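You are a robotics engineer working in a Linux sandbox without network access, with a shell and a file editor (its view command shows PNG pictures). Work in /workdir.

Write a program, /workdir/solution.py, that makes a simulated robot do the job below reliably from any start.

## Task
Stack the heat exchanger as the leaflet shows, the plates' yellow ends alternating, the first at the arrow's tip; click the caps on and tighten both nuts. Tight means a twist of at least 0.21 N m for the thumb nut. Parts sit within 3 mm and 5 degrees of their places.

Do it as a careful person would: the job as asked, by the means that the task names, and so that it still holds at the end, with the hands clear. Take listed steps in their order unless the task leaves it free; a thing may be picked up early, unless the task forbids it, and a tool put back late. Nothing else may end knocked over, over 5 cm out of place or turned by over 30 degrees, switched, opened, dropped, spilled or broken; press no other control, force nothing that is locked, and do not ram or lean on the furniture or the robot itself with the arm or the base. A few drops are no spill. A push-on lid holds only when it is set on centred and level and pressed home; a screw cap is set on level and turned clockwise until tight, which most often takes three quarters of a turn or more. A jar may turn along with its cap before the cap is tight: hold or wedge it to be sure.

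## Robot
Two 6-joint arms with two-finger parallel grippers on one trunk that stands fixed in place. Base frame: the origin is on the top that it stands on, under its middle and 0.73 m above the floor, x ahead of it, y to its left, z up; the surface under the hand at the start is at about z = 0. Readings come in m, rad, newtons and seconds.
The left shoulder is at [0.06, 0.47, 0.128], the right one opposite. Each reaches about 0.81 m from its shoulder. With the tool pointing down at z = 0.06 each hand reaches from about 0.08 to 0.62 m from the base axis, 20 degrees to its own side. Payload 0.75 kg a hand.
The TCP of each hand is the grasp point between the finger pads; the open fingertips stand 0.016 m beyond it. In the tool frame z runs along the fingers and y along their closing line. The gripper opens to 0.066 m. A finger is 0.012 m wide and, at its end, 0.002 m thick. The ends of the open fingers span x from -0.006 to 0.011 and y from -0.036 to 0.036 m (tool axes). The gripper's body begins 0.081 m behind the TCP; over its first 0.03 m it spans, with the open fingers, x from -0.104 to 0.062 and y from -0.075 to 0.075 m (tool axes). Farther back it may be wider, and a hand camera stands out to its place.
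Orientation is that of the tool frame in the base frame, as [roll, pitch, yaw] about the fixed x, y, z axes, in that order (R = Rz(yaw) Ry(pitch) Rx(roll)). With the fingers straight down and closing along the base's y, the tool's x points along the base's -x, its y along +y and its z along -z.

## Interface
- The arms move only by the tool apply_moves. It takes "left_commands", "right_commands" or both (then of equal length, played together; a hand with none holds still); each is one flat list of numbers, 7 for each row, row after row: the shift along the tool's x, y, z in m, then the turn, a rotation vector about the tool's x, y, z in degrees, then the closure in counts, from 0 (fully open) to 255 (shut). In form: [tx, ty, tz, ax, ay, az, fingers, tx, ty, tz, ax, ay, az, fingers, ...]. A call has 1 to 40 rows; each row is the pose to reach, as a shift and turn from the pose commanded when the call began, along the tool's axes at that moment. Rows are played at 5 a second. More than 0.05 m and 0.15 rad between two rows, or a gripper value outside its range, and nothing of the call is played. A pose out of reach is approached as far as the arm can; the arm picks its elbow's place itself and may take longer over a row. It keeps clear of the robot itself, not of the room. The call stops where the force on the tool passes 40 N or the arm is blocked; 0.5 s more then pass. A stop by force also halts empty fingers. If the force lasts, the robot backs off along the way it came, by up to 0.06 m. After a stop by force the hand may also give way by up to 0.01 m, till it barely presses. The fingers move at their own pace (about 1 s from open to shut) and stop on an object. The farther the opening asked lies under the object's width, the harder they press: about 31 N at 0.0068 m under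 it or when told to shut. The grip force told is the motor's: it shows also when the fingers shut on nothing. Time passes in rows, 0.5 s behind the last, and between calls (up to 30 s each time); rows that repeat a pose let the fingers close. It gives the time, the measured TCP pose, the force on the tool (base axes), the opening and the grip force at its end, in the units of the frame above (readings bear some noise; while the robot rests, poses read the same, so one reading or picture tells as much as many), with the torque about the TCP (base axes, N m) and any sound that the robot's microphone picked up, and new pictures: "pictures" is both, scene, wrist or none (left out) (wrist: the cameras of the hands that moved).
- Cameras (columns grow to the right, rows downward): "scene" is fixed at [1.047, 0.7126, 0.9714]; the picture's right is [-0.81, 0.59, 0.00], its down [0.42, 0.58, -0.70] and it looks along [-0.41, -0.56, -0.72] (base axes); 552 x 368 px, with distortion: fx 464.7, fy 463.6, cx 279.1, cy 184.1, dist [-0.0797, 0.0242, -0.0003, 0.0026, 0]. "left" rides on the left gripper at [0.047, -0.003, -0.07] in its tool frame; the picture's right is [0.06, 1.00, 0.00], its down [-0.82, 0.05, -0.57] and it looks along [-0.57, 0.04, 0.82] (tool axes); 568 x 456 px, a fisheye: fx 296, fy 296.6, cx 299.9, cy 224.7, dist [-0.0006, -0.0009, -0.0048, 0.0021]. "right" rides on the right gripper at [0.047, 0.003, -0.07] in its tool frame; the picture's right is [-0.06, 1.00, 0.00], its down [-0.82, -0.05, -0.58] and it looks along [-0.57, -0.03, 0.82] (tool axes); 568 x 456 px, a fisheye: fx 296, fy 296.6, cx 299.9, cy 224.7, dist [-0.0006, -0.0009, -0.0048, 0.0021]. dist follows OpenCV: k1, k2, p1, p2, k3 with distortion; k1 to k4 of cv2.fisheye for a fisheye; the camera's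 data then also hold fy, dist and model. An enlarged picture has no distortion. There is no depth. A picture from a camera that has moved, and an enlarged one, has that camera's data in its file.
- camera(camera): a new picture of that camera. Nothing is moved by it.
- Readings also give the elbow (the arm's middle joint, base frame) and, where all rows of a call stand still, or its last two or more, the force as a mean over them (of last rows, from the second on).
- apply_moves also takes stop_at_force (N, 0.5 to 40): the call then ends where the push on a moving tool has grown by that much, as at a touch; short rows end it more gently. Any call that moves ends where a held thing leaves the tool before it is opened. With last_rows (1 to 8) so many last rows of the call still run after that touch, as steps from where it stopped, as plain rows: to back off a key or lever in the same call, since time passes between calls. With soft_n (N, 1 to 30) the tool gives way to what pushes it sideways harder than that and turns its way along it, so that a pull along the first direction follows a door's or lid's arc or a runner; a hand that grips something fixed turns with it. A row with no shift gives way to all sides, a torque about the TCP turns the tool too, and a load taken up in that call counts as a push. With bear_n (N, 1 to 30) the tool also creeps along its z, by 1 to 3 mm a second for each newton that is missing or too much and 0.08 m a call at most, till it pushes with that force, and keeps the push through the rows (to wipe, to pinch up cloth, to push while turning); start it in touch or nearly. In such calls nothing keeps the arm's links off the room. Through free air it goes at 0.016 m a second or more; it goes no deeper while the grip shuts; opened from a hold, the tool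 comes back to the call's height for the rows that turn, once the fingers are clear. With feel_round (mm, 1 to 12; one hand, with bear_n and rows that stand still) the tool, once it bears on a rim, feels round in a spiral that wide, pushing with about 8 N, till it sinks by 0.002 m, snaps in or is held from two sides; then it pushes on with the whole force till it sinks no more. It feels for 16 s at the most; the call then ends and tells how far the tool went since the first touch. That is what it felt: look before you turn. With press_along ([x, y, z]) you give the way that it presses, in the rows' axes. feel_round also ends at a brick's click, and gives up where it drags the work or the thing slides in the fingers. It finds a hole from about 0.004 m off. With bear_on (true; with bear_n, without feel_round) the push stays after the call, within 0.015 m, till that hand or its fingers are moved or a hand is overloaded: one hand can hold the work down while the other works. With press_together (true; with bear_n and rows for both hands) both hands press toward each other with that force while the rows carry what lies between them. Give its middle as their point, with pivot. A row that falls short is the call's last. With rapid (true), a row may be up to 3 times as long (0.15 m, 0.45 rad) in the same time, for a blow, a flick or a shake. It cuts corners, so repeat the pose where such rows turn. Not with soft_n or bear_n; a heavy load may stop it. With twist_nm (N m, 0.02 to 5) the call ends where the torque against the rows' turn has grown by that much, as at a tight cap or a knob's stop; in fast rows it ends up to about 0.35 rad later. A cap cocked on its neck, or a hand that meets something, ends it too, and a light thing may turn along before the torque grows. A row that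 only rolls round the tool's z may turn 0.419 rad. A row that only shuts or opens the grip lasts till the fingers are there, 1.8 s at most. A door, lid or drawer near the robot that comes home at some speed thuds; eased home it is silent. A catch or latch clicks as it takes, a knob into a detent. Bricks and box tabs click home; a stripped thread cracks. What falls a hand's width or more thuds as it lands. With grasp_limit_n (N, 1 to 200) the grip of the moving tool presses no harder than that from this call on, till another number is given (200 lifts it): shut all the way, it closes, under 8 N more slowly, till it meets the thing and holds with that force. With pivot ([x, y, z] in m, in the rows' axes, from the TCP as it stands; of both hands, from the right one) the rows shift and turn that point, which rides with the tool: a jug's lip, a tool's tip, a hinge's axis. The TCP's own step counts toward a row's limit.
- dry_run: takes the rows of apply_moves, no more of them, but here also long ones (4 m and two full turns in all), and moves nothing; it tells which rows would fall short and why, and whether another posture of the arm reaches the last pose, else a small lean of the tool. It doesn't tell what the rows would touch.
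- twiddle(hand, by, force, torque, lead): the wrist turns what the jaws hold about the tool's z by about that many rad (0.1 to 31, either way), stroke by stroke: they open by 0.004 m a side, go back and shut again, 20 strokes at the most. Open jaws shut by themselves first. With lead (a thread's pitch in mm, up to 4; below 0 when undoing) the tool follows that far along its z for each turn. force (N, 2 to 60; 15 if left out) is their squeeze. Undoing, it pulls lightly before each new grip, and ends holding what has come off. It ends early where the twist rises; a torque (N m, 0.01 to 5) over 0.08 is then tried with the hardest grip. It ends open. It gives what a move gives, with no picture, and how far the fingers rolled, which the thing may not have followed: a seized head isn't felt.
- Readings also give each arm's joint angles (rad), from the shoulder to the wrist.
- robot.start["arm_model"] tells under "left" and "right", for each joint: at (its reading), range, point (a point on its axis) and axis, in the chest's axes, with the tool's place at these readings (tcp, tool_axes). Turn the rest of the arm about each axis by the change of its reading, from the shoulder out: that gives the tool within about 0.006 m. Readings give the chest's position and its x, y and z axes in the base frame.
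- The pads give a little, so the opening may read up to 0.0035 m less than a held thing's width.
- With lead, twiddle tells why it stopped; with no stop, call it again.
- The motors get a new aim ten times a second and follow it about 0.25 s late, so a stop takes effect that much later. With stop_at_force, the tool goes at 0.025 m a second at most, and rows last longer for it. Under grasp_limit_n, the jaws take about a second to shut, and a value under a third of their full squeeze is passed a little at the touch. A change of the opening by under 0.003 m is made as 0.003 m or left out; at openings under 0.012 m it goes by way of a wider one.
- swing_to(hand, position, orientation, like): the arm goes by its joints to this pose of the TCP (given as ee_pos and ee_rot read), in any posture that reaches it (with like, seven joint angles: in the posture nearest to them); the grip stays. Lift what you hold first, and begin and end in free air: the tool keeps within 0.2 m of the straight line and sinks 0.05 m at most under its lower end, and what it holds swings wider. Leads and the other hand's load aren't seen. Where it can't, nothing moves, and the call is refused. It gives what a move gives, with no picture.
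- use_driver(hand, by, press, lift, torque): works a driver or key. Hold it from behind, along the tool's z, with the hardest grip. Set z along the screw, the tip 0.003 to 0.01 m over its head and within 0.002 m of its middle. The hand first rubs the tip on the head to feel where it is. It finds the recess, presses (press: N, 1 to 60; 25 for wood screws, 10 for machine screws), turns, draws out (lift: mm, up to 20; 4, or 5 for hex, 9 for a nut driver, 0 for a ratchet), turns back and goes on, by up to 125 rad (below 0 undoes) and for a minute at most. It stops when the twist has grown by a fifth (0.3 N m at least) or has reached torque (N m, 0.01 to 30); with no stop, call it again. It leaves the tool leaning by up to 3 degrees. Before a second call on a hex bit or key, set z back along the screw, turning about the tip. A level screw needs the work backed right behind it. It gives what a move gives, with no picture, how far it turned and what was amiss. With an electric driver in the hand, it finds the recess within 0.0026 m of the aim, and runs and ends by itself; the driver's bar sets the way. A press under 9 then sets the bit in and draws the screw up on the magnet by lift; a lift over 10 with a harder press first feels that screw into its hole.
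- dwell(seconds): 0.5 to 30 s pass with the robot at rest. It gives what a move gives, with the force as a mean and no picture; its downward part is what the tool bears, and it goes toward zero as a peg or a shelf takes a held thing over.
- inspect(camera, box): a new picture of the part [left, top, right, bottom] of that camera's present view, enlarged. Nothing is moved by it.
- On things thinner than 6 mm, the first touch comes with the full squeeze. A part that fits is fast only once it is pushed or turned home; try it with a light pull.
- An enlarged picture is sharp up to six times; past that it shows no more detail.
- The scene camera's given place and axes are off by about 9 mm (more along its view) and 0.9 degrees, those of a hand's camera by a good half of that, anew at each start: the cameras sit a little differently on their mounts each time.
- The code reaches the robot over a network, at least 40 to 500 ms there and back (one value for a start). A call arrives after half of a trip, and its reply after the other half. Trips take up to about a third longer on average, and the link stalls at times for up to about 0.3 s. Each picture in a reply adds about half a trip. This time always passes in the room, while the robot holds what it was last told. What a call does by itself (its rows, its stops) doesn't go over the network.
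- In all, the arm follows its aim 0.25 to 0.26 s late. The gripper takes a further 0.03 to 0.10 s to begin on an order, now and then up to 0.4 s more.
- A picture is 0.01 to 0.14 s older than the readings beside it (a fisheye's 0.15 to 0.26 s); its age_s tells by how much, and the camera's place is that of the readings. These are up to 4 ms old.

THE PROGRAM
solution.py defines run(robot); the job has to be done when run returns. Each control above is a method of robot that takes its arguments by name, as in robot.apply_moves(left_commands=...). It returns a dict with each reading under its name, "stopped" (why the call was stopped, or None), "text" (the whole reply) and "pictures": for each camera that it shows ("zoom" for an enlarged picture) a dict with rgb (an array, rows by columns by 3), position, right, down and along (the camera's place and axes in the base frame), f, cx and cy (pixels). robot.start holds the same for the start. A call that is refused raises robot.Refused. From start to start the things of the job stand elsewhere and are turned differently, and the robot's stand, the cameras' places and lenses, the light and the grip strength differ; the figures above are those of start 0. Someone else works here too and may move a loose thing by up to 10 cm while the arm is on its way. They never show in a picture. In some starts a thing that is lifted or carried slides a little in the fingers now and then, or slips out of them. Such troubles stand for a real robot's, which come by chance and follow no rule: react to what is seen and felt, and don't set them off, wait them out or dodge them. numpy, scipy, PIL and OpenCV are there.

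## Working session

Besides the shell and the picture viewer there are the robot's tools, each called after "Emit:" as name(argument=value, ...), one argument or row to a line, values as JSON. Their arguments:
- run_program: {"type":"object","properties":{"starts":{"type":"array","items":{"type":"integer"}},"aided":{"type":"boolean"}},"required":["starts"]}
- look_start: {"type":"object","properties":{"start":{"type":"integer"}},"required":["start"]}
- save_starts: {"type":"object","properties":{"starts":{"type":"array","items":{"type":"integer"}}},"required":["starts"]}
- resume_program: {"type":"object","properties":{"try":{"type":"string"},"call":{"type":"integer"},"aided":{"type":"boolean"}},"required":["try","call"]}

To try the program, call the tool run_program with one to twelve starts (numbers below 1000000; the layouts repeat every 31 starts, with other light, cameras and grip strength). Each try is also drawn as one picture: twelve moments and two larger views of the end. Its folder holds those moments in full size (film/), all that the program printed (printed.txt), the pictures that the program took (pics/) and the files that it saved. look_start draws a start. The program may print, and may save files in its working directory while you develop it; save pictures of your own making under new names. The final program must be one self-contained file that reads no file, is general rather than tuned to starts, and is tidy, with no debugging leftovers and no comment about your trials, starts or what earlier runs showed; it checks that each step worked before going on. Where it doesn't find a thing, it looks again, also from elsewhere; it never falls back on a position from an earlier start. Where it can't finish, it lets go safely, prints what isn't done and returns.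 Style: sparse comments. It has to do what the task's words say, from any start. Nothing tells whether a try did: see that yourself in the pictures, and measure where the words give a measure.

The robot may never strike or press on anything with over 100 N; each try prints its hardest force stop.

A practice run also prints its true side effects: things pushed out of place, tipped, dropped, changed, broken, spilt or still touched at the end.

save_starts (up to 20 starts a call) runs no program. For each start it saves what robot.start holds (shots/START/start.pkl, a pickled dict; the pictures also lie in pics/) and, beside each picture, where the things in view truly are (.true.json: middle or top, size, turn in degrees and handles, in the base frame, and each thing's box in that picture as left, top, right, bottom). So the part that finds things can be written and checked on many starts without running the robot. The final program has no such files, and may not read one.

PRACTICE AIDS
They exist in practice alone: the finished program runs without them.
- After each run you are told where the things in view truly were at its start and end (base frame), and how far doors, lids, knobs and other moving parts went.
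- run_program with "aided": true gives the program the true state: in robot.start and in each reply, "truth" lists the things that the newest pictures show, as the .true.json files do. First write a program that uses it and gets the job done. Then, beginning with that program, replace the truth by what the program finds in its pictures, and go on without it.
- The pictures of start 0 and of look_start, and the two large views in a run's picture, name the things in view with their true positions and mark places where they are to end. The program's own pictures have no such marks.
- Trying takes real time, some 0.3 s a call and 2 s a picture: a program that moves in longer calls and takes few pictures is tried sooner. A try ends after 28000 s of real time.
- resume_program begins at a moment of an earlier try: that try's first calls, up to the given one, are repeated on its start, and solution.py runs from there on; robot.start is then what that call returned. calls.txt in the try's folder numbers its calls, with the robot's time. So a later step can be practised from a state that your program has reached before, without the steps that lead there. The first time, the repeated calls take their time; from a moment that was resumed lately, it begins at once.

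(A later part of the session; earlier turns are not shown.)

```bash
cd /workdir; cat src/p5_job.py
```

```text
# ---------------------------------------------------------------- the job

# Views over the left half of the work area: TCP, heading, lean and roll. The right hand mirrors them.
LOOKOUTS = (((0.42, 0.42, 0.17), 0, 15, 0), ((0.46, 0.42, 0.17), -90, 0, 0), ((0.46, 0.26, 0.17), -90, 0, 0),
            ((0.46, 0.12, 0.17), -90, -12, 0), ((0.43, 0.24, 0.16), -45, 0, 15), ((0.44, 0.28, 0.16), 0, 25, 0),
            ((0.43, 0.28, 0.16), 45, 0, -15), ((0.42, 0.04, 0.16), 90, 25, 0), ((0.52, 0.20, 0.16), 90, 30, 0),
            ((0.46, 0.30, 0.16), 150, -10, 0), ((0.45, 0.33, 0.16), 90, 10, 0))
PARKING = (0.38, 0.42, 0.2)
LOOSE_KINDS = (PLATE, COVER, CAP, SLEEVE, NUT)
LOOK_HEIGHT = 45 * MM
HOVER = 7 * MM
# Ways to pick a part up: the fingers' play round it, their greatest depth, and the extra cost.
ROOMY, CRAMPED = (12 * MM, 1.0, 0), (5 * MM, 5 * MM, 30)
MIDDLE, END = (0, 10 * MM, 20 * MM), (35 * MM, 50 * MM)  # where along its length a flat part is taken
DRAG = 25 * MM
TRIES = 7

STACK_HEIGHT = PLATES * PLATE.height + COVER.height
NUT_LOOSE = ROD_HEIGHT + 5 * MM  # a nut's top over the base where its thread begins to bite
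NUT_TIGHT = STACK_HEIGHT + SLEEVE.height + NUT.height
THREAD_PITCH = 1.25 * MM
STROKE, LONG_STEP, SHORT_STEP = 4.8, 1.6, 0.14
REGRIP = 0.09  # a third of the knurl's pitch
NUT_GAP = 50 * MM
TIGHT_TWIST = 0.21 + 0.06  # as the wrist reads it, with its own friction

# The leaflet's order: each part and its seat in the base's frame.
SEATS = ([(PLATE, level((0, 0, (layer + 1) * PLATE.height), layer * np.pi)) for layer in range(PLATES)]
         + [(COVER, shift(z=STACK_HEIGHT))]
         + [(CAP, level(port + (STACK_HEIGHT + CAP.height) * Z)) for port in PORTS]
         + [(SLEEVE, level(hole + (STACK_HEIGHT + SLEEVE.height) * Z)) for hole in HOLES]
         + [(NUT, level(hole + NUT_LOOSE * Z)) for hole in HOLES])


class Part:
    def __init__(self, kind, pose, seen=1, grip=None):
        self.kind, self.pose, self.seen, self.grip = kind, pose, seen, grip
        self.fast = False  # clicked on or screwed tight
        self.tries = 0

    @property
    def cloud(self):
        return carry(self.pose, self.kind.cloud)

    def is_at(self, pose):
        return apart(self.pose, pose) < 15 * MM and (self.kind.round or abs(np.sin(yaw_of(self.pose) - yaw_of(pose))) < 0.2)

    def room(self, points):
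        """How far points lie from it sideways."""
        return self.kind.solid.distance(carry(inverse(self.pose), points) * (1, 1, 0) - self.kind.height / 2 * Z)

    def covers(self, other):
        """Whether it lies on top of the other, a flat part."""
        if other is self or other.kind.round:
            return False
        over = self.cloud[other.room(self.cloud) < -1.5 * MM]
        return bool((carry(inverse(other.pose), over)[:, 2] > 2 * MM).any())


class Grip:
    """A way to carry a part from source to seat; hold is the tool's pose in the part's frame."""

    def __init__(self, cost, arm, part, opening, hold, source, seat):
        self.cost, self.arm, self.part, self.opening = cost, arm, part, opening
        self.hold, self.source, self.seat = hold, source, seat


def hold(depth, lean, offset):
    """The tool in a part's frame, with the fingertips' lowest corner at that depth."""
    tips = hand_pose((0, 0, TIP_HALF * np.sin(abs(lean)) - depth), 0)
    return tips @ shift(x=-offset) @ turn(1, lean) @ shift(-TIP_X, 0, -TIP_Z)


def bite(held):
    """How far the fingertips reach under a held part's top."""
    return -carry(inverse(held), FINGERTIPS * (1, 0, 1))[:, 2].min()


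def grasps(arm, kind):
    return abs(arm.gap - kind.width + 1.5 * MM) < 3.5 * MM


def close_to(a, b, distance, angle):
    step = difference(a, b)
    return np.linalg.norm(step[:3]) < distance and np.linalg.norm(step[3:]) < angle


class Job:
    def __init__(self, robot):
        self.robot = robot
        self.arms = [Arm(robot, "left"), Arm(robot, "right")]
        self.arm = self.arms[0]  # the one whose turn it is
        self.mat = 0.01
        self.base, self.surveyed = None, False
        self.loose, self.fitted = [], []
        self.felt = []  # points where the fingertips were held up
        self.grip = None  # of the part that was taken and isn't fitted yet
        self.held = None  # its pose in the tool's frame, while it is in the fingers

    # ---- knowing the table

    def seat(self, ahead=0):
        return self.base.pose @ SEATS[len(self.fitted) + ahead][1]

    def needed(self, kind):
        return sum(other is kind for other, _ in SEATS[len(self.fitted):])

    def supply(self, kind):
        """The loose parts of a kind; where too many were seen, those on top of others and the surest."""
        parts = [part for part in self.loose if part.kind is kind]
        return sorted(parts, key=lambda part: (-len(self.beneath(part)), -part.seen))[:self.needed(kind)]

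    def beneath(self, part):
        return [other for other in self.loose if part.covers(other)]

    def missing(self):
        return [kind for kind in LOOSE_KINDS if len(self.supply(kind)) < self.needed(kind)]

    def obstacles(self, without=()):
        clouds = [part.cloud for part in self.loose + self.fitted if part not in without] + self.felt
        if self.base:
            x, y, _ = self.base.pose[:3, 3]
            leaflet = [(x - 0.13 - z / 2, y + side, z) for z in np.arange(0, 0.28, 0.02) for side in np.arange(-0.26, 0.2, 0.02)]
            clouds += [self.base.cloud, leaflet]
        return np.vstack(clouds or [[(0, 0, 0)]])

    def park(self, arm):
        goal = hand_pose(np.multiply(PARKING, (1, arm.sign, 1)), 0)
        if np.linalg.norm(arm.tool[:3, 3] - goal[:3, 3]) > 0.06:
            arm.travel(goal, self.obstacles(), margin=30 * MM)

    def take_turn(self, arm):
        """Gets the other arm out of the way."""
        self.park(self.arms[self.arms.index(arm) - 1])
        self.arm = arm

    def tour(self, arm):
        self.take_turn(arm)
        arm.set_gap(OPEN_GAP)
        for position, heading, lean, roll in LOOKOUTS:
            goal = hand_pose(np.multiply(position, (1, arm.sign, 1)), arm.sign * heading * DEG, lean * DEG, arm.sign * roll * DEG)
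            arm.travel(arm.within_reach(goal), self.obstacles())
            yield arm.look()

    def survey(self):
        """Calibrates the arms and finds the base and the parts."""
        for arm in self.arms:
            arm.regain_command()
        pictures = [picture for arm in self.arms for picture in self.tour(arm)]
        views = [(picture, kind, inverse(picture.pose) @ sighting.pose) for picture in pictures
                 for kind in (BASE, PLATE, COVER) for sighting in picture.detect(kind, self.mat)]
        self.mat = calibrate(self.arms, views)
        for picture in pictures:
            picture.tool = picture.arm.true_tool(picture.angles)
            picture.pose = picture.tool @ picture.arm.mount()
        bases = [picture.pose @ local for picture, kind, local in views if kind is BASE]
        if len(bases) < 2:
            raise Trouble("the base wasn't found")
        self.base = Part(BASE, consensus(bases))
        self.base.pose[2, 3] = self.mat + BASE.rest
        self.take_stock(pictures)
        for arm in self.arms[::-1]:
            self.overlook(arm)
            spread = np.r_[3 * MM, 3 * MM, 0.7 * MM, 0.15 * DEG, 0.15 * DEG, 0.3 * DEG]
            sighting = arm.look().fit(base_outline, self.base.pose, spread, 2.5 * MM)
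            print(f"   base {np.round(difference(self.base.pose, sighting.pose) * 1e3, 1)} s{sighting.score:.2f} v{sighting.share:.2f}")  # DBG
            if sighting.score < BASE.least_score:
                raise Trouble("the base isn't where it was surveyed")
            arm.aim_off = sighting.pose @ inverse(self.base.pose)
        self.surveyed = True

    def overlook(self, arm):
        """Brings the camera over the base, leaning toward the hand's own side."""
        self.take_turn(arm)
        x, y, z = self.base.pose[:3, 3]
        goal = hand_pose((x, y + arm.sign * 10 * MM, z + ROD_HEIGHT + 22 * MM + TIP_Z), arm.sign * 90 * DEG, 24 * DEG)
        arm.travel(arm.within_reach(goal), self.obstacles(), margin=10 * MM)

    def take_stock(self, pictures):
        self.loose = []
        for kind in LOOSE_KINDS:
            poses = [sighting.pose for picture in pictures for sighting in self.loose_in(picture, kind)]
            for group in groups(poses, 10 * MM):
                print(f"   stock {kind.name} {show(consensus([poses[i] for i in group]))} x{len(group)}")  # DBG2
                if len(self.supply(kind)) < self.needed(kind):
                    self.loose.append(Part(kind, consensus([poses[i] for i in group]), len(group)))
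            print(f"   stock {kind.name} {[len(group) for group in groups(poses, 10 * MM)]}")  # DBG

    def loose_in(self, picture, kind):
        return [sighting for sighting in picture.detect(kind, self.mat)
                if self.base.room(sighting.pose[:3, 3]) > 0 and -3 * MM < sighting.pose[2, 3] - self.mat - kind.height < 25 * MM]

    def refresh(self, picture, target=None):
        """Brings the list of loose parts up to date with a picture."""
        for part in list(self.loose):
            if part is target or picture.shows(part.cloud).mean() > 0.7 and apart(part.pose, picture.pose) < 0.17:
                sighting = picture.locate(part.kind, part.pose)
                if sighting:
                    print(f"   refresh {part.kind.name} {show(part.pose)} -> {show(sighting.pose)} s{sighting.score:.2f} v{sighting.share:.2f}")  # DBG2
                    part.pose, part.seen = sighting.pose, part.seen + 1
                elif part is target:
                    self.loose.remove(part)
        for kind in LOOSE_KINDS:
            for sighting in self.loose_in(picture, kind) if self.needed(kind) else []:
                if not any(part.kind is kind and part.is_at(sighting.pose) for part in self.loose):
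                    print(f"   new {kind.name} {show(sighting.pose)} s{sighting.score:.2f}")  # DBG
                    self.loose.append(Part(kind, sighting.pose))
        # A plate's port can pass for a round part.
        self.loose = [part for part in self.loose if self.needed(part.kind) and not (part.kind.round and self.beneath(part))]

    def search(self):
        """Looks round with both hands for the parts that aren't accounted for."""
        for arm in sorted(self.arms, key=lambda arm: arm is not self.arm):
            for picture in self.tour(arm):
                self.refresh(picture)
                if not self.missing():
                    return

    def close_look(self, kind, pose):
        """A picture of a part, enlarged if it is small, that allows for the rods and what is fitted."""
        arm = self.arm
        picture = arm.look(pose[:3, 3] - kind.height / 3 * Z, 28 * MM) if kind.round else arm.look()
        picture.screens = [(rod, arm.aim_off @ self.base.pose) for rod in RODS if kind.round]
        picture.screens += [(part.kind.solid, arm.aim_off @ part.pose) for part in self.fitted
                            if part.kind.round and apart(part.pose, pose) > 10 * MM]
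        return picture

    def sits(self, kind, seat):
        """The part's pose if the hand's camera shows it lying in its seat, else None."""
        seat = self.arm.aim_off @ seat
        sighting = self.close_look(kind, seat).locate(kind, seat)
        print(f"   placed {sighting and np.round(difference(seat, sighting.pose) * 1e3, 1)} {sighting and round(sighting.score, 2)}")  # DBG
        return sighting.pose if sighting and close_to(seat, sighting.pose, 3.5 * MM, 3 * DEG) else None

    # ---- planning

    def strain(self, arm, tool, lift, gap, obstacles):
        """How awkward it is to come down to the pose from that high; infinite if it can't be done."""
        if not (arm.reaches(tool, FAR_REACH) and arm.reaches(raised(tool, lift), FAR_REACH)):
            return np.inf
        room = hand_clearance(tool, gap, obstacles)
        if room < 1 * MM:
            return np.inf
        stretch = max(arm.stretch(tool), arm.stretch(raised(tool, lift)))
        return max(stretch - 0.58, 0) / MM + 3 * max(7 - room / MM, 0) + 2 * abs(arm.solve(tool)[5]) ** 2

    def ledges(self, kind, seat):
        """The poses in which a part can catch on its way down: at the posts' tips, and where the rods thicken."""
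        tips = raised(seat, NOZZLE_HEIGHT if kind is CAP else self.base.pose[2, 3] + ROD_HEIGHT + kind.height - seat[2, 3])
        return [tips] if kind.round else [tips, raised(tips, -THREAD_LENGTH)]

    def grips(self, parts, seat, offsets=MIDDLE):
        """The best grip for each part that can be brought down on the seat."""
        kind, best = parts[0].kind, {}
        spins = [turn(2, angle * DEG) for angle in range(0, 360, 15 if kind.round else 180)]
        around = {part: self.obstacles(without=[part] + self.beneath(part)) for part in parts}
        low_edges = {part: part.pose[2, 3] - abs(part.pose[2, 1]) * kind.width / 2 - self.mat for part in parts}
        depths = {part: max(kind.height, 0 if self.beneath(part) else low_edges[part] - 0.5 * MM) for part in parts}
        release = raised(seat, max(kind.depth - kind.height, 0) + 1.5 * MM)
        lift = self.ledges(kind, seat)[0][2, 3] + HOVER + 3 * MM * kind.round - release[2, 3]
        for arm, lean, offset in itertools.product(self.arms, np.arange(0, 44, 4) * DEG, [0] if kind.round else offsets):
            tool = hold(kind.depth, lean, offset)
            placing = np.array([self.strain(arm, release @ spin @ tool, lift, kind.width + 4 * MM, around[parts[0]]) for spin in spins])
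            if np.isinf(placing).all():
                continue
            for part, (play, depth, extra) in itertools.product(parts, (ROOMY, CRAMPED)):
                tool, opening = hold(min(kind.depth, depths[part], depth), lean, offset), kind.width + play
                picking = np.array([self.strain(arm, part.pose @ spin @ tool, 25 * MM, opening, around[part]) for spin in spins])
                i, j = (np.argmin(picking + placing),) * 2 if kind is PLATE else (picking.argmin(), placing.argmin())
                cost = picking[i] + placing[j] + 0.7 * lean / DEG + 0.6 * abs(offset) / MM + extra
                if cost < (best[part].cost if part in best else np.inf):
                    best[part] = (Grip(cost, arm, part, opening, spins[i] @ tool, part.pose, seat) if kind is PLATE else
                                  Grip(cost, arm, part, opening, tool, part.pose @ spins[i], seat @ spins[j]))
        return best

    def choose(self, kind):
        """The grip for the next seat that leaves the easiest work for the later ones; near parts go first."""
        parts = self.supply(kind)
        if not parts:
            raise Trouble(f"no {kind.name} is found")
        parts = [part for part in parts if not any(other.covers(part) for other in self.loose)] or parts
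        parts = [part for part in parts if self.base.room(part.cloud).min() < 20 * MM][:1] or parts
< truncated lines 284-361 >
...")
        held[1, 3] = 0
        self.grip, self.held = grip, held
        arm.move(raised(goal, 15 * MM), speed=0.05)

    def check_hand(self):
        """Sees how the part lies in the fingers."""
        arm, kind = self.arm, self.grip.part.kind
        if not grasps(arm, kind):
            raise Trouble(f"the {kind.name} has slipped out")
        picture = self.close_look(kind, arm.tool @ self.held)
        pitch = 0.4 * DEG if kind.round else 8 * DEG
        slides = [picture.tool @ self.held @ shift(z=-drop * MM) for drop in (0, 5, 10)]
        sighting = picture.best_fit(kind, slides, np.r_[6 * MM, MM, 6 * MM, 0.25 * pitch, pitch, 2 * DEG])
        if not sighting:
            tipped = [slide @ turn(1, angle * DEG) for slide in slides for angle in (-12, 12, -24, 24)]
            sighting = picture.best_fit(kind, tipped, np.r_[6 * MM, MM, 6 * MM, 2 * DEG, 8 * DEG, 2 * DEG])
        if not sighting:
            raise Trouble(f"the {kind.name} isn't seen in the fingers")
        held = inverse(picture.tool) @ sighting.pose
        print(f"   in hand {np.round(difference(self.held, held) * 1e3, 1)} s{sighting.score:.2f} v{sighting.share:.2f} bite {bite(held) * 1e3:.1f} gap {arm.gap * 1e3:.1f} force {arm.force}")  # DBG
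        self.held = held

    def bring(self, pose):
        load = carry(self.held, self.grip.part.kind.cloud)
        self.arm.travel(self.arm.within_reach(pose @ inverse(self.held)), self.obstacles(), load)

    def enter(self, ledge):
        """Eases the part's holes over a ledge of its posts; after a miss it tries round about."""
        arm, kind = self.arm, self.grip.part.kind
        for aside in [0] + [1.2 * MM * np.exp(1j * angle * DEG) for angle in (0, 120, 240, 60, 180, 300)]:
            touching = shift(np.real(aside), np.imag(aside)) @ ledge
            above = raised(touching, HOVER)
            arm.move(above @ inverse(self.held))
            arm.settle(above @ inverse(self.held), 0.7 * MM, carry(self.held, kind.holes))
            print(f"   hover {np.round((carry(arm.tool @ self.held, kind.holes) - carry(touching, kind.holes)) * 1e3, 1).tolist()}")  # DBG
            arm.move(raised(touching, -8 * MM) @ inverse(self.held), speed=0.02, learn=False)
            self.check_hand()
            sunk = carry(touching, kind.holes) - carry(arm.tool @ self.held, kind.holes)
            print(f"   entered {np.round(-sunk * 1e3, 1).tolist()}")  # DBG
            if sunk[:, 2].min() > 2.5 * MM and np.abs(sunk[:, :2]).max() < 3 * MM:
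                return
            arm.move(raised(touching, HOVER + 6 * MM) @ inverse(self.held))
            self.check_hand()
        raise Trouble(f"the {kind.name} doesn't go on")

    def lower(self, seat):
        """Slides the part down its posts as far as the fingers can go."""
        arm, kind = self.arm, self.grip.part.kind
        for attempt in range(8):
            height = (arm.tool @ self.held)[2, 3] - seat[2, 3]
            lowest = max(bite(self.held) - kind.height, 0) + 1.5 * MM
            if height < lowest + (3 + attempt) * MM:
                return
            arm.move(raised(seat, max(lowest, height - 40 * MM)) @ inverse(self.held), speed=0.04, learn=False)
            self.check_hand()
        raise Trouble(f"the {kind.name} sticks on its way down")

    def let_go(self, kind):
        self.arm.set_gap(min(kind.width + 8 * MM, OPEN_GAP) if kind.round else OPEN_GAP)
        self.held = None
        self.arm.move(raised(self.arm.tool, 35 * MM))

    def cap_seat(self, seat):
        """The held cap's seat, corrected for the cover's play on the rods."""
        cover = self.fitted[PLATES].pose
        picture = self.close_look(COVER, cover)
        picture.screens.append((CAP.solid, picture.tool @ self.held))
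        spread = np.r_[MM, MM, 0.7 * MM, 0.15 * DEG, 0.15 * DEG, 0.5 * DEG]
        sighting = picture.fit(cover_outline, self.arm.aim_off @ cover, spread, 2.5 * MM)
        print(f"   cover {np.round(difference(self.arm.aim_off @ cover, sighting.pose) * 1e3, 1)} s{sighting.score:.2f} v{sighting.share:.2f}")  # DBG
        return (sighting.pose @ inverse(cover) if sighting.score > 0.5 else self.arm.aim_off) @ seat

    def fit_next(self):
        """Fetches the next part and puts it in its seat."""
        kind = SEATS[len(self.fitted)][0]
        if not self.supply(kind):
            self.search()
        grip = self.choose(kind)
        self.pick(grip)
        self.arm.snapped = False
        seat = self.arm.aim_off @ grip.seat
        self.bring(raised(self.ledges(kind, seat)[0], HOVER + 6 * MM))
        self.check_hand()
        if kind is CAP:
            seat = self.cap_seat(grip.seat)
        for ledge in self.ledges(kind, seat):
            self.enter(ledge)
        if kind not in (CAP, NUT):
            self.lower(seat)
        self.let_go(kind)
        if self.sits(kind, grip.seat) is None:
            raise Trouble(f"the {kind.name} isn't in its seat")
        self.fitted.append(Part(kind, self.seat(), grip=grip))
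        self.grip = None

    def click(self, cap):
        """Pushes a cap home with the tips of the shut fingers."""
        arm, grip = cap.grip.arm, cap.grip
        corners = carry(grip.hold, FINGERTIPS * (1, 0, 1))
        push = shift(*-corners[corners[:, 2] < corners[:, 2].min() + 0.1 * MM].mean(0)) @ grip.hold
        above = raised(arm.aim_off @ grip.seat @ push, 20 * MM)
        self.take_turn(arm)
        arm.set_gap(CAP.width + 8 * MM)
        if not close_to(arm.tool, above, 20 * MM, 5 * DEG):
            arm.travel(arm.within_reach(above), self.obstacles())
        pose = self.sits(CAP, grip.seat)
        if pose is None:
            self.grip = self.fitted.pop().grip
            raise Trouble("the cap has left its nozzle")
        goal = pose @ push
        arm.set_gap(0)
        arm.move(raised(goal, 4 * MM), speed=0.04)
        arm.settle(raised(goal, 4 * MM), MM)
        arm.move(goal, speed=0.02, learn=False)
        for force in range(4, 60, 4):
            if arm.snapped or arm.force[2] > 34:
                break
            arm.press(goal, force)
            print(f"   press {force} {arm.force} {np.round((arm.tool[:3, 3] - goal[:3, 3]) * 1e3, 1)}")  # DBG
        arm.relax()
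        arm.move(raised(arm.tool, 30 * MM))
        if not arm.snapped:
            raise Trouble("the cap doesn't click")
        cap.fast = True

    # ---- the nuts

    def nut_hold(self, arm, pose, lift=0.0):
        """The hand round a nut, turned back for a stroke. It leans only where the arm would be at full stretch."""
        place = shift(*pose[:2, 3], (arm.aim_off @ self.base.pose)[2, 3] + NUT_TIGHT + lift)
        upright = hold(12 * MM, 0, -TIP_X)
        axis = np.cross(arm.wrist(place @ upright), Z)
        lean = max(arm.stretch(place @ upright) + 3 * MM - EASY_REACH, 0) / HAND_LENGTH
        goal = place @ nudge(np.r_[0, 0, 0, lean * axis / np.linalg.norm(axis)]) @ upright
        return goal @ turn(2, -STROKE / 2 - arm.angles_for(goal)[5])

    def find_nut(self, nut):
        """The nut's pose on its rod, and how high it stands over the sleeve."""
        loose, travel = self.arm.aim_off @ nut.pose, NUT_LOOSE - NUT_TIGHT
        picture = self.close_look(NUT, loose)
        picture.screens = []
        starts = [raised(loose, -share * travel) for share in (0, 1, 0.5)]
        sighting = picture.best_fit(NUT, starts, np.r_[4 * MM, 4 * MM, 6 * MM, np.full(3, DEG)])
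        print(f"   nut {sighting and show(sighting.pose)} {sighting and round(sighting.score, 2)} play {sighting and round((sighting.pose[2, 3] - loose[2, 3] + travel) * 1e3, 1)} stretch {self.arm.stretch(self.arm.tool):.4f} {debug_nut(picture, loose)}")  # DBG
        if not sighting:
            raise Trouble("the nut isn't seen on its rod")
        return sighting.pose, sighting.pose[2, 3] - loose[2, 3] + travel

    def tighten(self, nut):
        """Screws a nut down stroke by stroke, until it stands against a full twist."""
        arm = min(self.arms, key=lambda arm: np.linalg.norm(nut.pose[:3, 3] - arm.shoulder))
        nut.tries += 1
        self.take_turn(arm)
        arm.set_gap(NUT_GAP)
        arm.travel(self.nut_hold(arm, arm.aim_off @ nut.pose, 28 * MM), self.obstacles(), margin=8 * MM)
        pose, play = self.find_nut(nut)
        arm.move(self.nut_hold(arm, pose), speed=0.03)
        twists, stalls = [], 0
        for count in range(24):
            arm.settle(self.nut_hold(arm, pose) @ turn(2, -stalls * REGRIP), 0.8 * MM, rise=1.5 * MM)
            arm.set_gap(0)
            arm.relax()
            free = 2 * np.pi * (play - MM) / THREAD_PITCH - count * STROKE
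            stalled, pose[:2, 3] = self.stroke(twists, free, 2 if stalls else 1)
            stalls += stalled
            arm.relax()
            arm.set_gap(NUT_GAP)
            arm.roll(-STROKE / 2 - stalls * REGRIP - arm.solve(arm.command)[5], 0.41)
            if stalled and (max(twists[-30:]) > 1.15 * TIGHT_TWIST or stalls > 3):
                break
        arm.move(self.nut_hold(arm, pose, 28 * MM), speed=0.05)
        if self.find_nut(nut)[1] > 3.5 * MM or not stalled or max(twists[-30:]) < TIGHT_TWIST:
            raise Trouble("the nut isn't tight")
        nut.fast = True

    def stroke(self, twists, free, fineness):
        """Turns the gripped nut: in long steps for the angle that it is sure to run free, then in short ones.

        Tells whether the nut stalled, and the middle that the hand went round.
        """
        arm, turned, track, walks = self.arm, 0, [self.arm.tool], []
        while turned < STROKE - 0.05:
            if not grasps(arm, NUT):
                raise Trouble("the nut isn't between the fingers")
            easy = turned + LONG_STEP < free and max(twists[-2:], default=0) < 0.4 * TIGHT_TWIST
            step = min(STROKE - turned, LONG_STEP if easy else SHORT_STEP / fineness)
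            arm.roll(step, 0.3)
            turned += step
            twists.append(arm.twist)
            walks.append(max(apart(track[-1], arm.tool) - 2.5 * MM * step, 0))  # the pads roll aside on a nut that stands
            print(f"   turn {step:.2f} twist {arm.twist:.2f} walk {apart(track[-1], arm.tool) * 1e3:.1f} gap {arm.gap * 1e3:.1f} z {(arm.tool[2, 3] - self.base.pose[2, 3]) * 1e3:.1f} force {np.round(arm.force)}")  # DBG
            track.append(arm.tool)
            tight = np.array(twists) > TIGHT_TWIST
            slipping = sum(walks[-3 * fineness:]) > (1.2 if tight[-5 * fineness:].any() else 3) * MM
            if slipping or arm.twist > 1.4 * TIGHT_TWIST or tight.sum() > 25:
                return True, track[0][:2, 3]
        return False, (np.max(track, axis=0) + np.min(track, axis=0))[:2, 3] / 2

    # ---- after trouble

    def on_posts(self):
        """Whether the part in the hand is threaded on already. Pulling it off could lift the base."""
        pose, tips = self.arm.tool @ self.held, self.ledges(self.grip.part.kind, self.seat())[0]
        return apart(pose, tips) < 10 * MM and pose[2, 3] < tips[2, 3] - 2 * MM

    def put_back(self):
        """Returns the part in the hand to where it was taken."""
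        arm, grip, kind = self.arm, self.grip, self.grip.part.kind
        arm.move(raised(arm.tool, 10 * MM), speed=0.03)
        arm.regain_command()
        self.bring(raised(grip.source, 15 * MM))
        with contextlib.suppress(Trouble):
            self.check_hand()
        arm.move(grip.source @ inverse(self.held), speed=0.02, learn=False)
        self.loose.append(Part(kind, grip.source, grip.part.seen))
        self.grip = None
        self.let_go(kind)

    def clear_hands(self):
        arm = self.arm
        if self.held is not None and arm.gap > 3 * MM and not self.on_posts():
            self.put_back()
        if arm.closure == 255 and arm.gap > 3 * MM:
            arm.relax()
            arm.set_gap(arm.gap + 10 * MM)
        self.held = None
        arm.move(arm.within_reach(raised(arm.tool, np.clip(0.18 - arm.tool[2, 3], 0, 50 * MM))))
        for arm in self.arms:
            if not arm.in_step:
                arm.regain_command()

    def recover(self):
        """Empties the hands and finds out how things lie now."""
        self.clear_hands()
        if not self.surveyed or len(self.fitted) == len(SEATS):
            return
        self.arm.set_gap(OPEN_GAP)
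        self.refresh(self.arm.look())
        debug_state(self, "cleared")  # DBG
        if self.grip and self.missing():
            self.look_on_posts(self.grip.part.kind)
        self.grip = None
        if self.missing():
            self.search()

    def look_on_posts(self, kind):
        """Sees whether a part that left the fingers has fallen into its seat or rests on a ledge."""
        self.overlook(self.arm)
        if self.sits(kind, self.seat()) is not None:
            self.fitted.append(Part(kind, self.seat(), grip=self.grip))
            return
        picture = self.arm.look()
        for ledge in self.ledges(kind, self.arm.aim_off @ self.seat()):
            for sighting in picture.detect(kind, ledge[2, 3] - kind.rest):
                print(f"   perch {show(ledge)} {show(sighting.pose)} s{sighting.score:.2f}")  # DBG
                if apart(sighting.pose, ledge) < 0.45 * kind.width and abs(sighting.pose[2, 3] - ledge[2, 3]) < 10 * MM:
                    self.loose.append(Part(kind, sighting.pose))
                    return

    # ---- the whole

    def next_step(self):
        """What is to be done next, and a way to do it."""
        if not self.surveyed:
            return "finding the parts", self.survey
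        for cap in self.fitted:
            if cap.kind is CAP and not cap.fast:
                return "clicking a cap on", lambda: self.click(cap)
        if len(self.fitted) < len(SEATS):
            return f"fitting part {len(self.fitted) + 1} of {len(SEATS)}, a {SEATS[len(self.fitted)][0].name}", self.fit_next
        for nut in sorted(self.fitted[-2:], key=lambda nut: nut.tries):
            if not nut.fast:
                return "tightening the nuts", lambda: self.tighten(nut)
        return None, None

    def work(self):
        failures = 0
        while self.next_step()[0]:
            try:
                if failures:
                    self.recover()
                self.next_step()[1]()
                failures = 0
                debug_state(self, "done")  # DBG
            except Trouble as trouble:
                failures += 1
                debug_trouble(self, trouble)  # DBG
                if failures > TRIES:
                    print(f"Not done: {self.next_step()[0]}, and all after it, as {trouble}.")
                    return

    def withdraw(self):
        for _ in range(3):
            with contextlib.suppress(Trouble):
                self.clear_hands()
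                for arm in self.arms:
                    self.park(arm)
                return


def run(robot):
    job = Job(robot)
    try:
        job.work()
    finally:
        job.withdraw()
```

```bash
cd /workdir; sed -n 278,366p src/p5_job.py
```

```text
        """The grip for the next seat that leaves the easiest work for the later ones; near parts go first."""
        parts = self.supply(kind)
        if not parts:
            raise Trouble(f"no {kind.name} is found")
        parts = [part for part in parts if not any(other.covers(part) for other in self.loose)] or parts
        parts = [part for part in parts if self.base.room(part.cloud).min() < 20 * MM][:1] or parts
        options = [self.grips(parts, self.seat(ahead)) for ahead in range(len(parts))]
        costs = [[option[part].cost - 30 * ahead * apart(part.pose, self.base.pose) if part in option else 1e3 * (1 + (ahead == 0))
                  for part in parts] for ahead, option in enumerate(options)]
        grip = options[0].get(parts[linear_sum_assignment(costs)[1][0]])
        grip = grip or min(self.grips(parts, self.seat(), END).values(), key=lambda grip: grip.cost, default=None)
        if grip:
            return grip
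        if not kind.round:
            self.drag(min(parts, key=lambda part: (part.tries, part.room(self.obstacles(without=[part])).min())))
        raise Trouble(f"no {kind.name} can be brought to its seat")

    # ---- handling

    def drag(self, part):
        """Slides a flat part that the fingers can't get round toward the open, with their tips on its middle."""
        obstacles = self.obstacles(without=[part] + self.beneath(part))
        spins = [turn(2, angle * DEG) for angle in range(0, 360, 15)]

        def crowding(way):
            rooms = np.array([part.room(obstacles - share * way) for share in (0.5, 1)])
            return (np.maximum(20 * MM - rooms, 0) ** 2).sum() + 1e-3 * way[0]

        def effort(choice):
            arm, spin, lean = choice
            tools = [shift(*part.pose[:3, 3] + share * way) @ spin @ hold(0, lean, 0) for share in (0, 1)]
            return sum(self.strain(arm, tool, 25 * MM, 0, obstacles) for tool in tools) + lean / DEG

        part.tries += 1
        way = min((DRAG * spin[:3, 0] for spin in spins), key=crowding)
        arm, spin, lean = choice = min(itertools.product(self.arms, spins, np.arange(0, 44, 8) * DEG), key=effort)
        print(f"drag {part.kind.name} {show(part.pose)} by {np.round(way * 1e3)} {arm.side} heading {yaw_of(spin) / DEG:.0f} lean {lean / DEG:.0f} effort {effort(choice):.0f}")  # DBG
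        if np.isinf(effort(choice)) or self.base.room(part.pose[:3, 3]) < 0:
            return
        touch = spin @ hold(0, lean, 0)
        self.take_turn(arm)
        arm.set_gap(0)
        arm.travel(arm.within_reach(raised(shift(*part.pose[:3, 3]) @ touch, 25 * MM)), self.obstacles())
        self.refresh(arm.look(), part)
        if part not in self.loose:
            return
        goal = shift(*part.pose[:3, 3] - 5 * MM * Z) @ touch
        arm.move(goal, speed=0.02, learn=False)
        print(f"   touching {arm.force} {np.round(difference(goal, arm.tool) * 1e3, 1)}")  # DBG
        arm.follow(straight(goal, shift(*way - 2 * MM * Z) @ goal, 0.015), learn=False)
        print(f"   dragged {arm.force} {np.round((arm.tool[:3, 3] - goal[:3, 3]) * 1e3, 1)}")  # DBG
        self.loose.remove(part)
        arm.move(raised(arm.tool, 25 * MM), speed=0.05)

    def pick(self, grip):
        """Takes the part and lifts it a little."""
        arm, part, kind = grip.arm, grip.part, grip.part.kind
        print(f"{kind.name} {len(self.fitted)}: {arm.side} cost {grip.cost:.0f} {show(grip.source)} lean {180 - tilt_of(grip.hold) / DEG:.0f} open {grip.opening * 1e3:.0f} t={arm.reply['time_s']}")  # DBG
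        self.take_turn(arm)
        arm.set_gap(grip.opening)
        part.pose = grip.source
        arm.travel(arm.within_reach(raised(part.pose @ grip.hold, LOOK_HEIGHT)), self.obstacles())
        self.refresh(arm.look(), part)
        if part not in self.loose or not close_to(part.pose, grip.source, 8 * MM, 10 * DEG):
            raise Trouble(f"the {kind.name} is no longer where it was")
        arm.move(raised(part.pose @ grip.hold, kind.depth + 4 * MM))
        sighting = self.close_look(kind, part.pose).locate(kind, part.pose)
        if not sighting or not close_to(sighting.pose, part.pose, 4 * MM, 5 * DEG):
            self.loose.remove(part)
            raise Trouble(f"the {kind.name} is no longer where it was")
        print(f"   before grip {show(part.pose)} -> {show(sighting.pose)} s{sighting.score:.2f} v{sighting.share:.2f}")  # DBG
        grip.source = part.pose = sighting.pose
        goal = part.pose @ grip.hold
        arm.move(goal, speed=0.04)
        arm.settle(goal, 1.2 * MM, rise=1.2 * MM)
        held = inverse(arm.tool) @ part.pose
        if bite(held) < MM:
            self.felt.append(carry(arm.tool, FINGERTIPS * (1, arm.gap / OPEN_GAP, 1)))
            raise Trouble(f"the fingers meet something beside the {kind.name}")
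        self.loose.remove(part)
        arm.set_gap(0)
        print(f"   gripped gap {arm.gap * 1e3:.1f} force {arm.force} off {np.round(difference(goal, arm.tool) * 1e3, 1)}")  # DBG
        if not grasps(arm, kind):
            raise Trouble(f"the fingers missed the {kind.name}")
        held[1, 3] = 0
        self.grip, self.held = grip, held
        arm.move(raised(goal, 15 * MM), speed=0.05)

    def check_hand(self):
```

```bash
cd /workdir; cat src/p3_arm.py
```

```text
# ---------------------------------------------------------------- the arms

UPPER_ARM, FOREARM, HAND_LENGTH = np.array([0.06, 0, 0.3]), 0.3, 0.1997
FULL_REACH = np.linalg.norm(UPPER_ARM) + FOREARM
EASY_REACH, FAR_REACH = FULL_REACH - 12 * MM, FULL_REACH - 5 * MM
LOWEST_ANGLES = np.array([-3.0, -1.7, 0.3, -3.0, 0.25, -3.0])
HIGHEST_ANGLES = np.array([3.0, 1.2, 3.0, 3.0, 2.15, 3.0])
# Each joint's friction: where it rests relative to its command after rising or falling.
JOINT_LAG = np.array([[-1.5, 4, 0, -4.5, -4.5, -4.5], [3.5, 45, 14, 1.5, 4.5, 4]]) * 1e-3
JOINT_STIFFNESS = np.array([250, 250, 300, 80, 65, 60])
# Unknowns of an arm: joint offsets, give under gravity, camera shift and turn, and their likely sizes.
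CALIBRATION_SPREAD = np.r_[np.full(6, 0.03), np.full(4, 0.02), np.full(3, 6 * MM), np.full(3, 0.012)]


class Trouble(Exception):
    """A step failed; it may be tried again."""


class Arm:
    """Moves one hand to true poses, allowing for joint offsets and friction."""

    def __init__(self, robot, side):
        self.robot, self.side = robot, side
        self.sign = 1 if side == "left" else -1
        self.shoulder = np.add(robot.start["chest position"], robot.start["arm_model"][side]["point"][1])
        self.calibration = np.zeros(len(CALIBRATION_SPREAD))
        self.lag = JOINT_LAG.copy()
        self.closure = 0
        self.snapped = False
        self.aim_off = np.eye(4)  # from the surveyed base to where this arm sees it
        self.take(robot.start)
        self.given_mount = inverse(self.forward(self.angles)) @ camera_frame(robot.start["pictures"][side])
        self.lose_command()

    def forward(self, q):
        upper = (turn(2, q[0]) @ turn(1, q[1]))[:3, :3]
        fore = upper @ turn(1, q[2])[:3, :3]
        hand = fore @ (turn(2, q[3]) @ turn(1, q[4]) @ turn(2, q[5]))[:3, :3]
        return frame(hand, self.shoulder + upper @ UPPER_ARM + FOREARM * fore[:, 2] + HAND_LENGTH * hand[:, 2])

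    def wrist(self, tool):
        return tool[:3, 3] - HAND_LENGTH * tool[:3, 2] - self.shoulder

    def stretch(self, tool):
        return np.linalg.norm(self.wrist(tool))

    def solve(self, tool):
        wrist, upper = self.wrist(tool), np.linalg.norm(UPPER_ARM)
        bend = np.arccos(np.clip((wrist @ wrist - upper ** 2 - FOREARM ** 2) / (2 * upper * FOREARM), -1, 1))
        rise = np.arctan2(np.hypot(*wrist[:2]), wrist[2]) - np.arctan2(FOREARM * np.sin(bend), upper + FOREARM * np.cos(bend))
        crank, swing = np.arctan2(UPPER_ARM[0], UPPER_ARM[2]), np.arctan2(wrist[1], wrist[0])
        hand = (turn(2, swing) @ turn(1, rise + bend))[:3, :3].T @ tool[:3, :3]
        return np.array([swing, rise - crank, bend + crank, np.arctan2(hand[1, 2], hand[0, 2]),
                         np.arccos(np.clip(hand[2, 2], -1, 1)), np.arctan2(hand[2, 1], -hand[2, 0])])

    def reaches(self, tool, most=EASY_REACH):
        if self.stretch(tool) > most:
            return False
        q = self.angles_for(tool)
        return bool(((q > LOWEST_ANGLES) & (q < HIGHEST_ANGLES)).all())

    def joint_errors(self, q, calibration):
        fore = q[1] + q[2]
        levers = [0.5 * (np.sin(q[1] + 0.2) + np.sin(fore)) - 0.85, np.sin(fore) - 1,
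                  np.sin(q[3]) * np.sin(q[4]) * np.sin(fore), np.sin(fore + q[4])]
        return calibration[:6] + np.r_[0, calibration[6:10] * levers, 0]

    def true_tool(self, q, calibration=None):
        return self.forward(q + self.joint_errors(q, self.calibration if calibration is None else calibration))

    def mount(self, calibration=None):
        return self.given_mount @ nudge((self.calibration if calibration is None else calibration)[10:])

    def angles_for(self, tool):
        q = self.solve(tool)
        return q - self.joint_errors(q, self.calibration)

    @property
    def tool(self):
        return self.true_tool(self.angles)

    def take(self, reply):
        self.reply = reply
        rotation = Rotation.from_euler("xyz", reply[self.side + "_ee_rot"]).as_matrix()
        self.angles = self.solve(frame(rotation, reply[self.side + "_ee_pos"]))
        self.gap = reply[self.side + "_finger_gap"]
        self.twist = -rotation[:, 2] @ reply[self.side + "_torque"]
        self.snapped |= "snap" in reply["text"]
        self.force = np.array(reply.get(self.side + "_mean force", reply[self.side + "_contact_force"]))

    def lose_command(self):
        """The commanded pose is not reported; after a stop it can only be estimated."""
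        self.command, self.in_step = self.forward(self.angles - self.lag.mean(0)), False

    def regain_command(self):
        """Commands the present pose absolutely. Needs free air."""
        goal = self.forward(self.angles - self.lag.mean(0))
        try:
            self.take(self.robot.swing_to(hand=self.side, position=goal[:3, 3].tolist(),
                                          orientation=Rotation.from_matrix(goal[:3, :3]).as_euler("xyz").tolist(),
                                          like=list(self.reply[self.side + "_joint angles"])))
            self.command, self.in_step = goal, not self.reply["stopped"]
        except self.robot.Refused:
            pass

    def send(self, rows):
        try:
            self.take(self.robot.apply_moves(**{self.side + "_commands": np.ravel(rows).astype(float).tolist()}))
        except self.robot.Refused as refusal:
            raise Trouble(f"a move of the {self.side} arm was refused: {refusal}") from None
        debug_reply(self)  # DBG
        if self.reply["stopped"]:
            self.lose_command()
            raise Trouble(f"the {self.side} arm was {self.reply['stopped']}")

    def play(self, commands):
        """Sends commanded poses as rows."""
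        rows, last = [], self.command
        for pose in commands:
            step = difference(last, pose)
            count = int(max(np.linalg.norm(step[:3]) / 0.048, np.linalg.norm(step[3:]) / 0.145)) + 1
            rows += [last @ nudge(step * k / count) for k in range(1, count + 1)]
            last = pose
        while rows:
            steps = [difference(self.command, pose) for pose in rows[:40]]
            steps = list(itertools.takewhile(lambda s: np.linalg.norm(s[3:]) < 2.9, steps))
            self.send([(*s[:3], *s[3:] / DEG, self.closure) for s in steps])
            self.command, rows = rows[len(steps) - 1], rows[len(steps):]

    def follow(self, path, learn=True):
        """Goes through true tool poses, leading each joint by its friction."""
        band, commands, anchor = 1.5e-3, [], self.angles
        for tool in path:
            q = self.angles_for(tool)
            anchor = np.clip(anchor, q - band, q + band)
            way = (q - anchor) / band
            commands.append(self.forward(q - self.lag.mean(0) + way * (self.lag[1] - self.lag[0]) / 2))
        moved = np.abs(q - self.angles) > 4e-3
        self.play(commands + commands[-1:] * 2)
        if learn and self.in_step:
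            miss = np.clip(self.angles - q, -8e-3, 8e-3) * moved
            self.lag += miss * np.array([0.15 + 0.15 * (way > 0.9), 0.15 + 0.15 * (way < -0.9)])

    def move(self, goal, speed=0.1, learn=True):
        self.follow(straight(self.tool, goal, speed), learn)

    def settle(self, goal, tolerance, points=np.zeros((1, 3)), rise=3 * MM, tries=8):
        """Repeats small moves until the given points of the tool are in place."""
        lag = self.lag.copy()
        for attempt in range(tries):
            miss = carry(self.tool, points) - carry(goal, points)
            print(f"   settle {attempt} {np.round(miss * 1e3, 1).tolist()}")  # DBG2
            slack = 1 + 0.1 * attempt
            if np.linalg.norm(miss[:, :2], axis=1).max() < tolerance * slack and np.abs(miss[:, 2]).max() < rise * slack:
                return
            if self.force[2] > 25:
                break
            self.move(goal)
        self.lag = lag  # what held the tool back wasn't friction

    def press(self, goal, force):
        """Winds the soft joints up so that the tool, held up at the goal, pushes straight down."""
        q = self.angles_for(goal)
        lift = np.array([self.forward(q + 1e-5 * e)[2, 3] - self.forward(q)[2, 3] for e in np.eye(6)]) / 1e-5
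        lag = np.where(lift < 0, self.lag[0], self.lag[1])
        self.play([self.forward(q - lag - force * lift / JOINT_STIFFNESS)] * 3)

    def relax(self):
        """Takes the strain out of the joints."""
        self.play(straight(self.command, self.forward(self.angles - self.lag.mean(0))))

    def roll(self, angle, pace):
        """Turns the hand about its axis by that much a row."""
        count = int(abs(angle) / pace) + 1
        shares = np.minimum(np.arange(1, count + 1 + (count > 1)) / count, 1)
        self.send([(0, 0, 0, 0, 0, angle * share / DEG, self.closure) for share in shares])
        self.command = self.command @ turn(2, angle)

    def within_reach(self, tool):
        """The pose, turned back and drawn toward the shoulder as far as the joints demand."""
        for _ in range(3):
            q = self.solve(tool)
            q[4] = min(q[4], HIGHEST_ANGLES[4] - 0.05 + self.calibration[4])
            q[5] = np.clip(q[5] - self.calibration[5], LOWEST_ANGLES[5], HIGHEST_ANGLES[5]) + self.calibration[5]
            tool = frame(self.forward(q)[:3, :3], tool[:3, 3])
        wrist = self.wrist(tool)
        excess = np.hypot(*wrist[:2]) - np.sqrt(max(EASY_REACH ** 2 - wrist[2] ** 2, 0.01))
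        return shift(*(-max(excess, 0) * wrist[:2] / np.hypot(*wrist[:2]))) @ tool

    def route(self, goal):
        """Poses that swing round the shoulder to the goal without tipping a load."""
        def polar(tool):
            offset = tool[:3, 3] - self.shoulder
            swing, heading = np.arctan2(offset[1], offset[0]), np.arctan2(-tool[0, 1], tool[1, 1])
            lean = Rotation.from_matrix(tool[:3, :3].T @ hand_pose((0, 0, 0), heading)[:3, :3]).as_rotvec()
            roll = self.solve(tool)[5]
            return np.r_[swing, np.hypot(*offset[:2]), tool[2, 3], wrap(heading - swing + roll) - roll, lean]

        def pose(v):
            position = (*(self.shoulder[:2] + v[1] * np.array([np.cos(v[0]), np.sin(v[0])])), v[2])
            return hand_pose(position, v[0] + v[3]) @ nudge(np.r_[0, 0, 0, -v[4:]])

        start = polar(self.tool)
        step = polar(goal) - start
        seconds = max(np.linalg.norm(step[:3] * (0.55, 1, 1)) / 0.12, np.linalg.norm(np.r_[step[0] + step[3], step[4:]]) / 0.45)
        return [pose(start + step * s) for s in np.r_[0, eased(seconds)]]

    def travel(self, goal, obstacles, load=np.empty((0, 3)), margin=15 * MM):
        """Goes to the goal, passing as low over the obstacles as the margin allows."""
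        body, route = np.vstack([hand_cloud(self.gap), load]), self.route(goal)
        rows = np.arange(len(route))
        for _ in range(2):
            heights = np.array([tool[2, 3] + max(0, margin - headroom(carry(tool, body), obstacles, 30 * MM)) for tool in route])
            heights = (heights - 12 * MM * np.maximum(np.abs(rows[:, None] - rows) - 1, 0)).max(1)
            route = [self.within_reach(raised(tool, height - tool[2, 3])) for tool, height in zip(route, heights)]
        self.follow(straight(self.tool, route[0]) + route[1:] + straight(route[-1], goal))
        if np.linalg.norm(self.tool[:3, 3] - goal[:3, 3]) > 20 * MM:
            self.lose_command()
            raise Trouble(f"the {self.side} hand didn't get to where it was sent")

    def set_gap(self, gap):
        """Works the fingers while the arm holds still."""
        self.closure = int(np.clip(255 * (1 - gap / OPEN_GAP), 0, 255))
        self.play([self.command] * 3)

    def look(self, around=None, radius=0.0):
        """A new picture; with a point, enlarged about it."""
        if around is None:
            data = self.robot.camera(camera=self.side)["pictures"][self.side]
            self.lens = data
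        else:
            plain = Picture(self.lens, self.tool, self.mount(), self.gap)
            half = np.clip(radius * plain.focal[0] / np.linalg.norm(around - plain.pose[:3, 3]), 48, 150)
            middle = np.clip(plain.pixels(around), half, np.array(plain.rgb.shape[1::-1]) - half)
            box = [int(v) for v in (*(middle - half), *(middle + half))]
            data = self.robot.inspect(camera=self.side, box=box)["pictures"]["zoom"]
        picture = Picture(data, self.tool, self.mount(), self.gap)
        picture.arm, picture.angles = self, self.angles
        debug_picture(picture)  # DBG
        return picture


def camera_frame(data):
    u, _, v = np.linalg.svd(np.array([data["right"], data["down"], data["along"]]).T)
    return frame(u @ v, data["position"])


def straight(start, goal, speed=0.1):
    step = difference(start, goal)
    seconds = max(np.linalg.norm(step[:3]) / speed, np.linalg.norm(step[3:]) / 0.4)
    return [start @ nudge(step * s) for s in eased(seconds)]


def eased(seconds):
    """Shares of the way at five rows a second, with a gentle start and end."""
    count = max(1, int(np.ceil(5 * seconds)))
    if count > 2:
        count += 2
    pace = np.minimum(np.minimum(np.arange(count) + 1, np.arange(count, 0, -1)), 3.0)
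    return np.cumsum(pace) / pace.sum()
```

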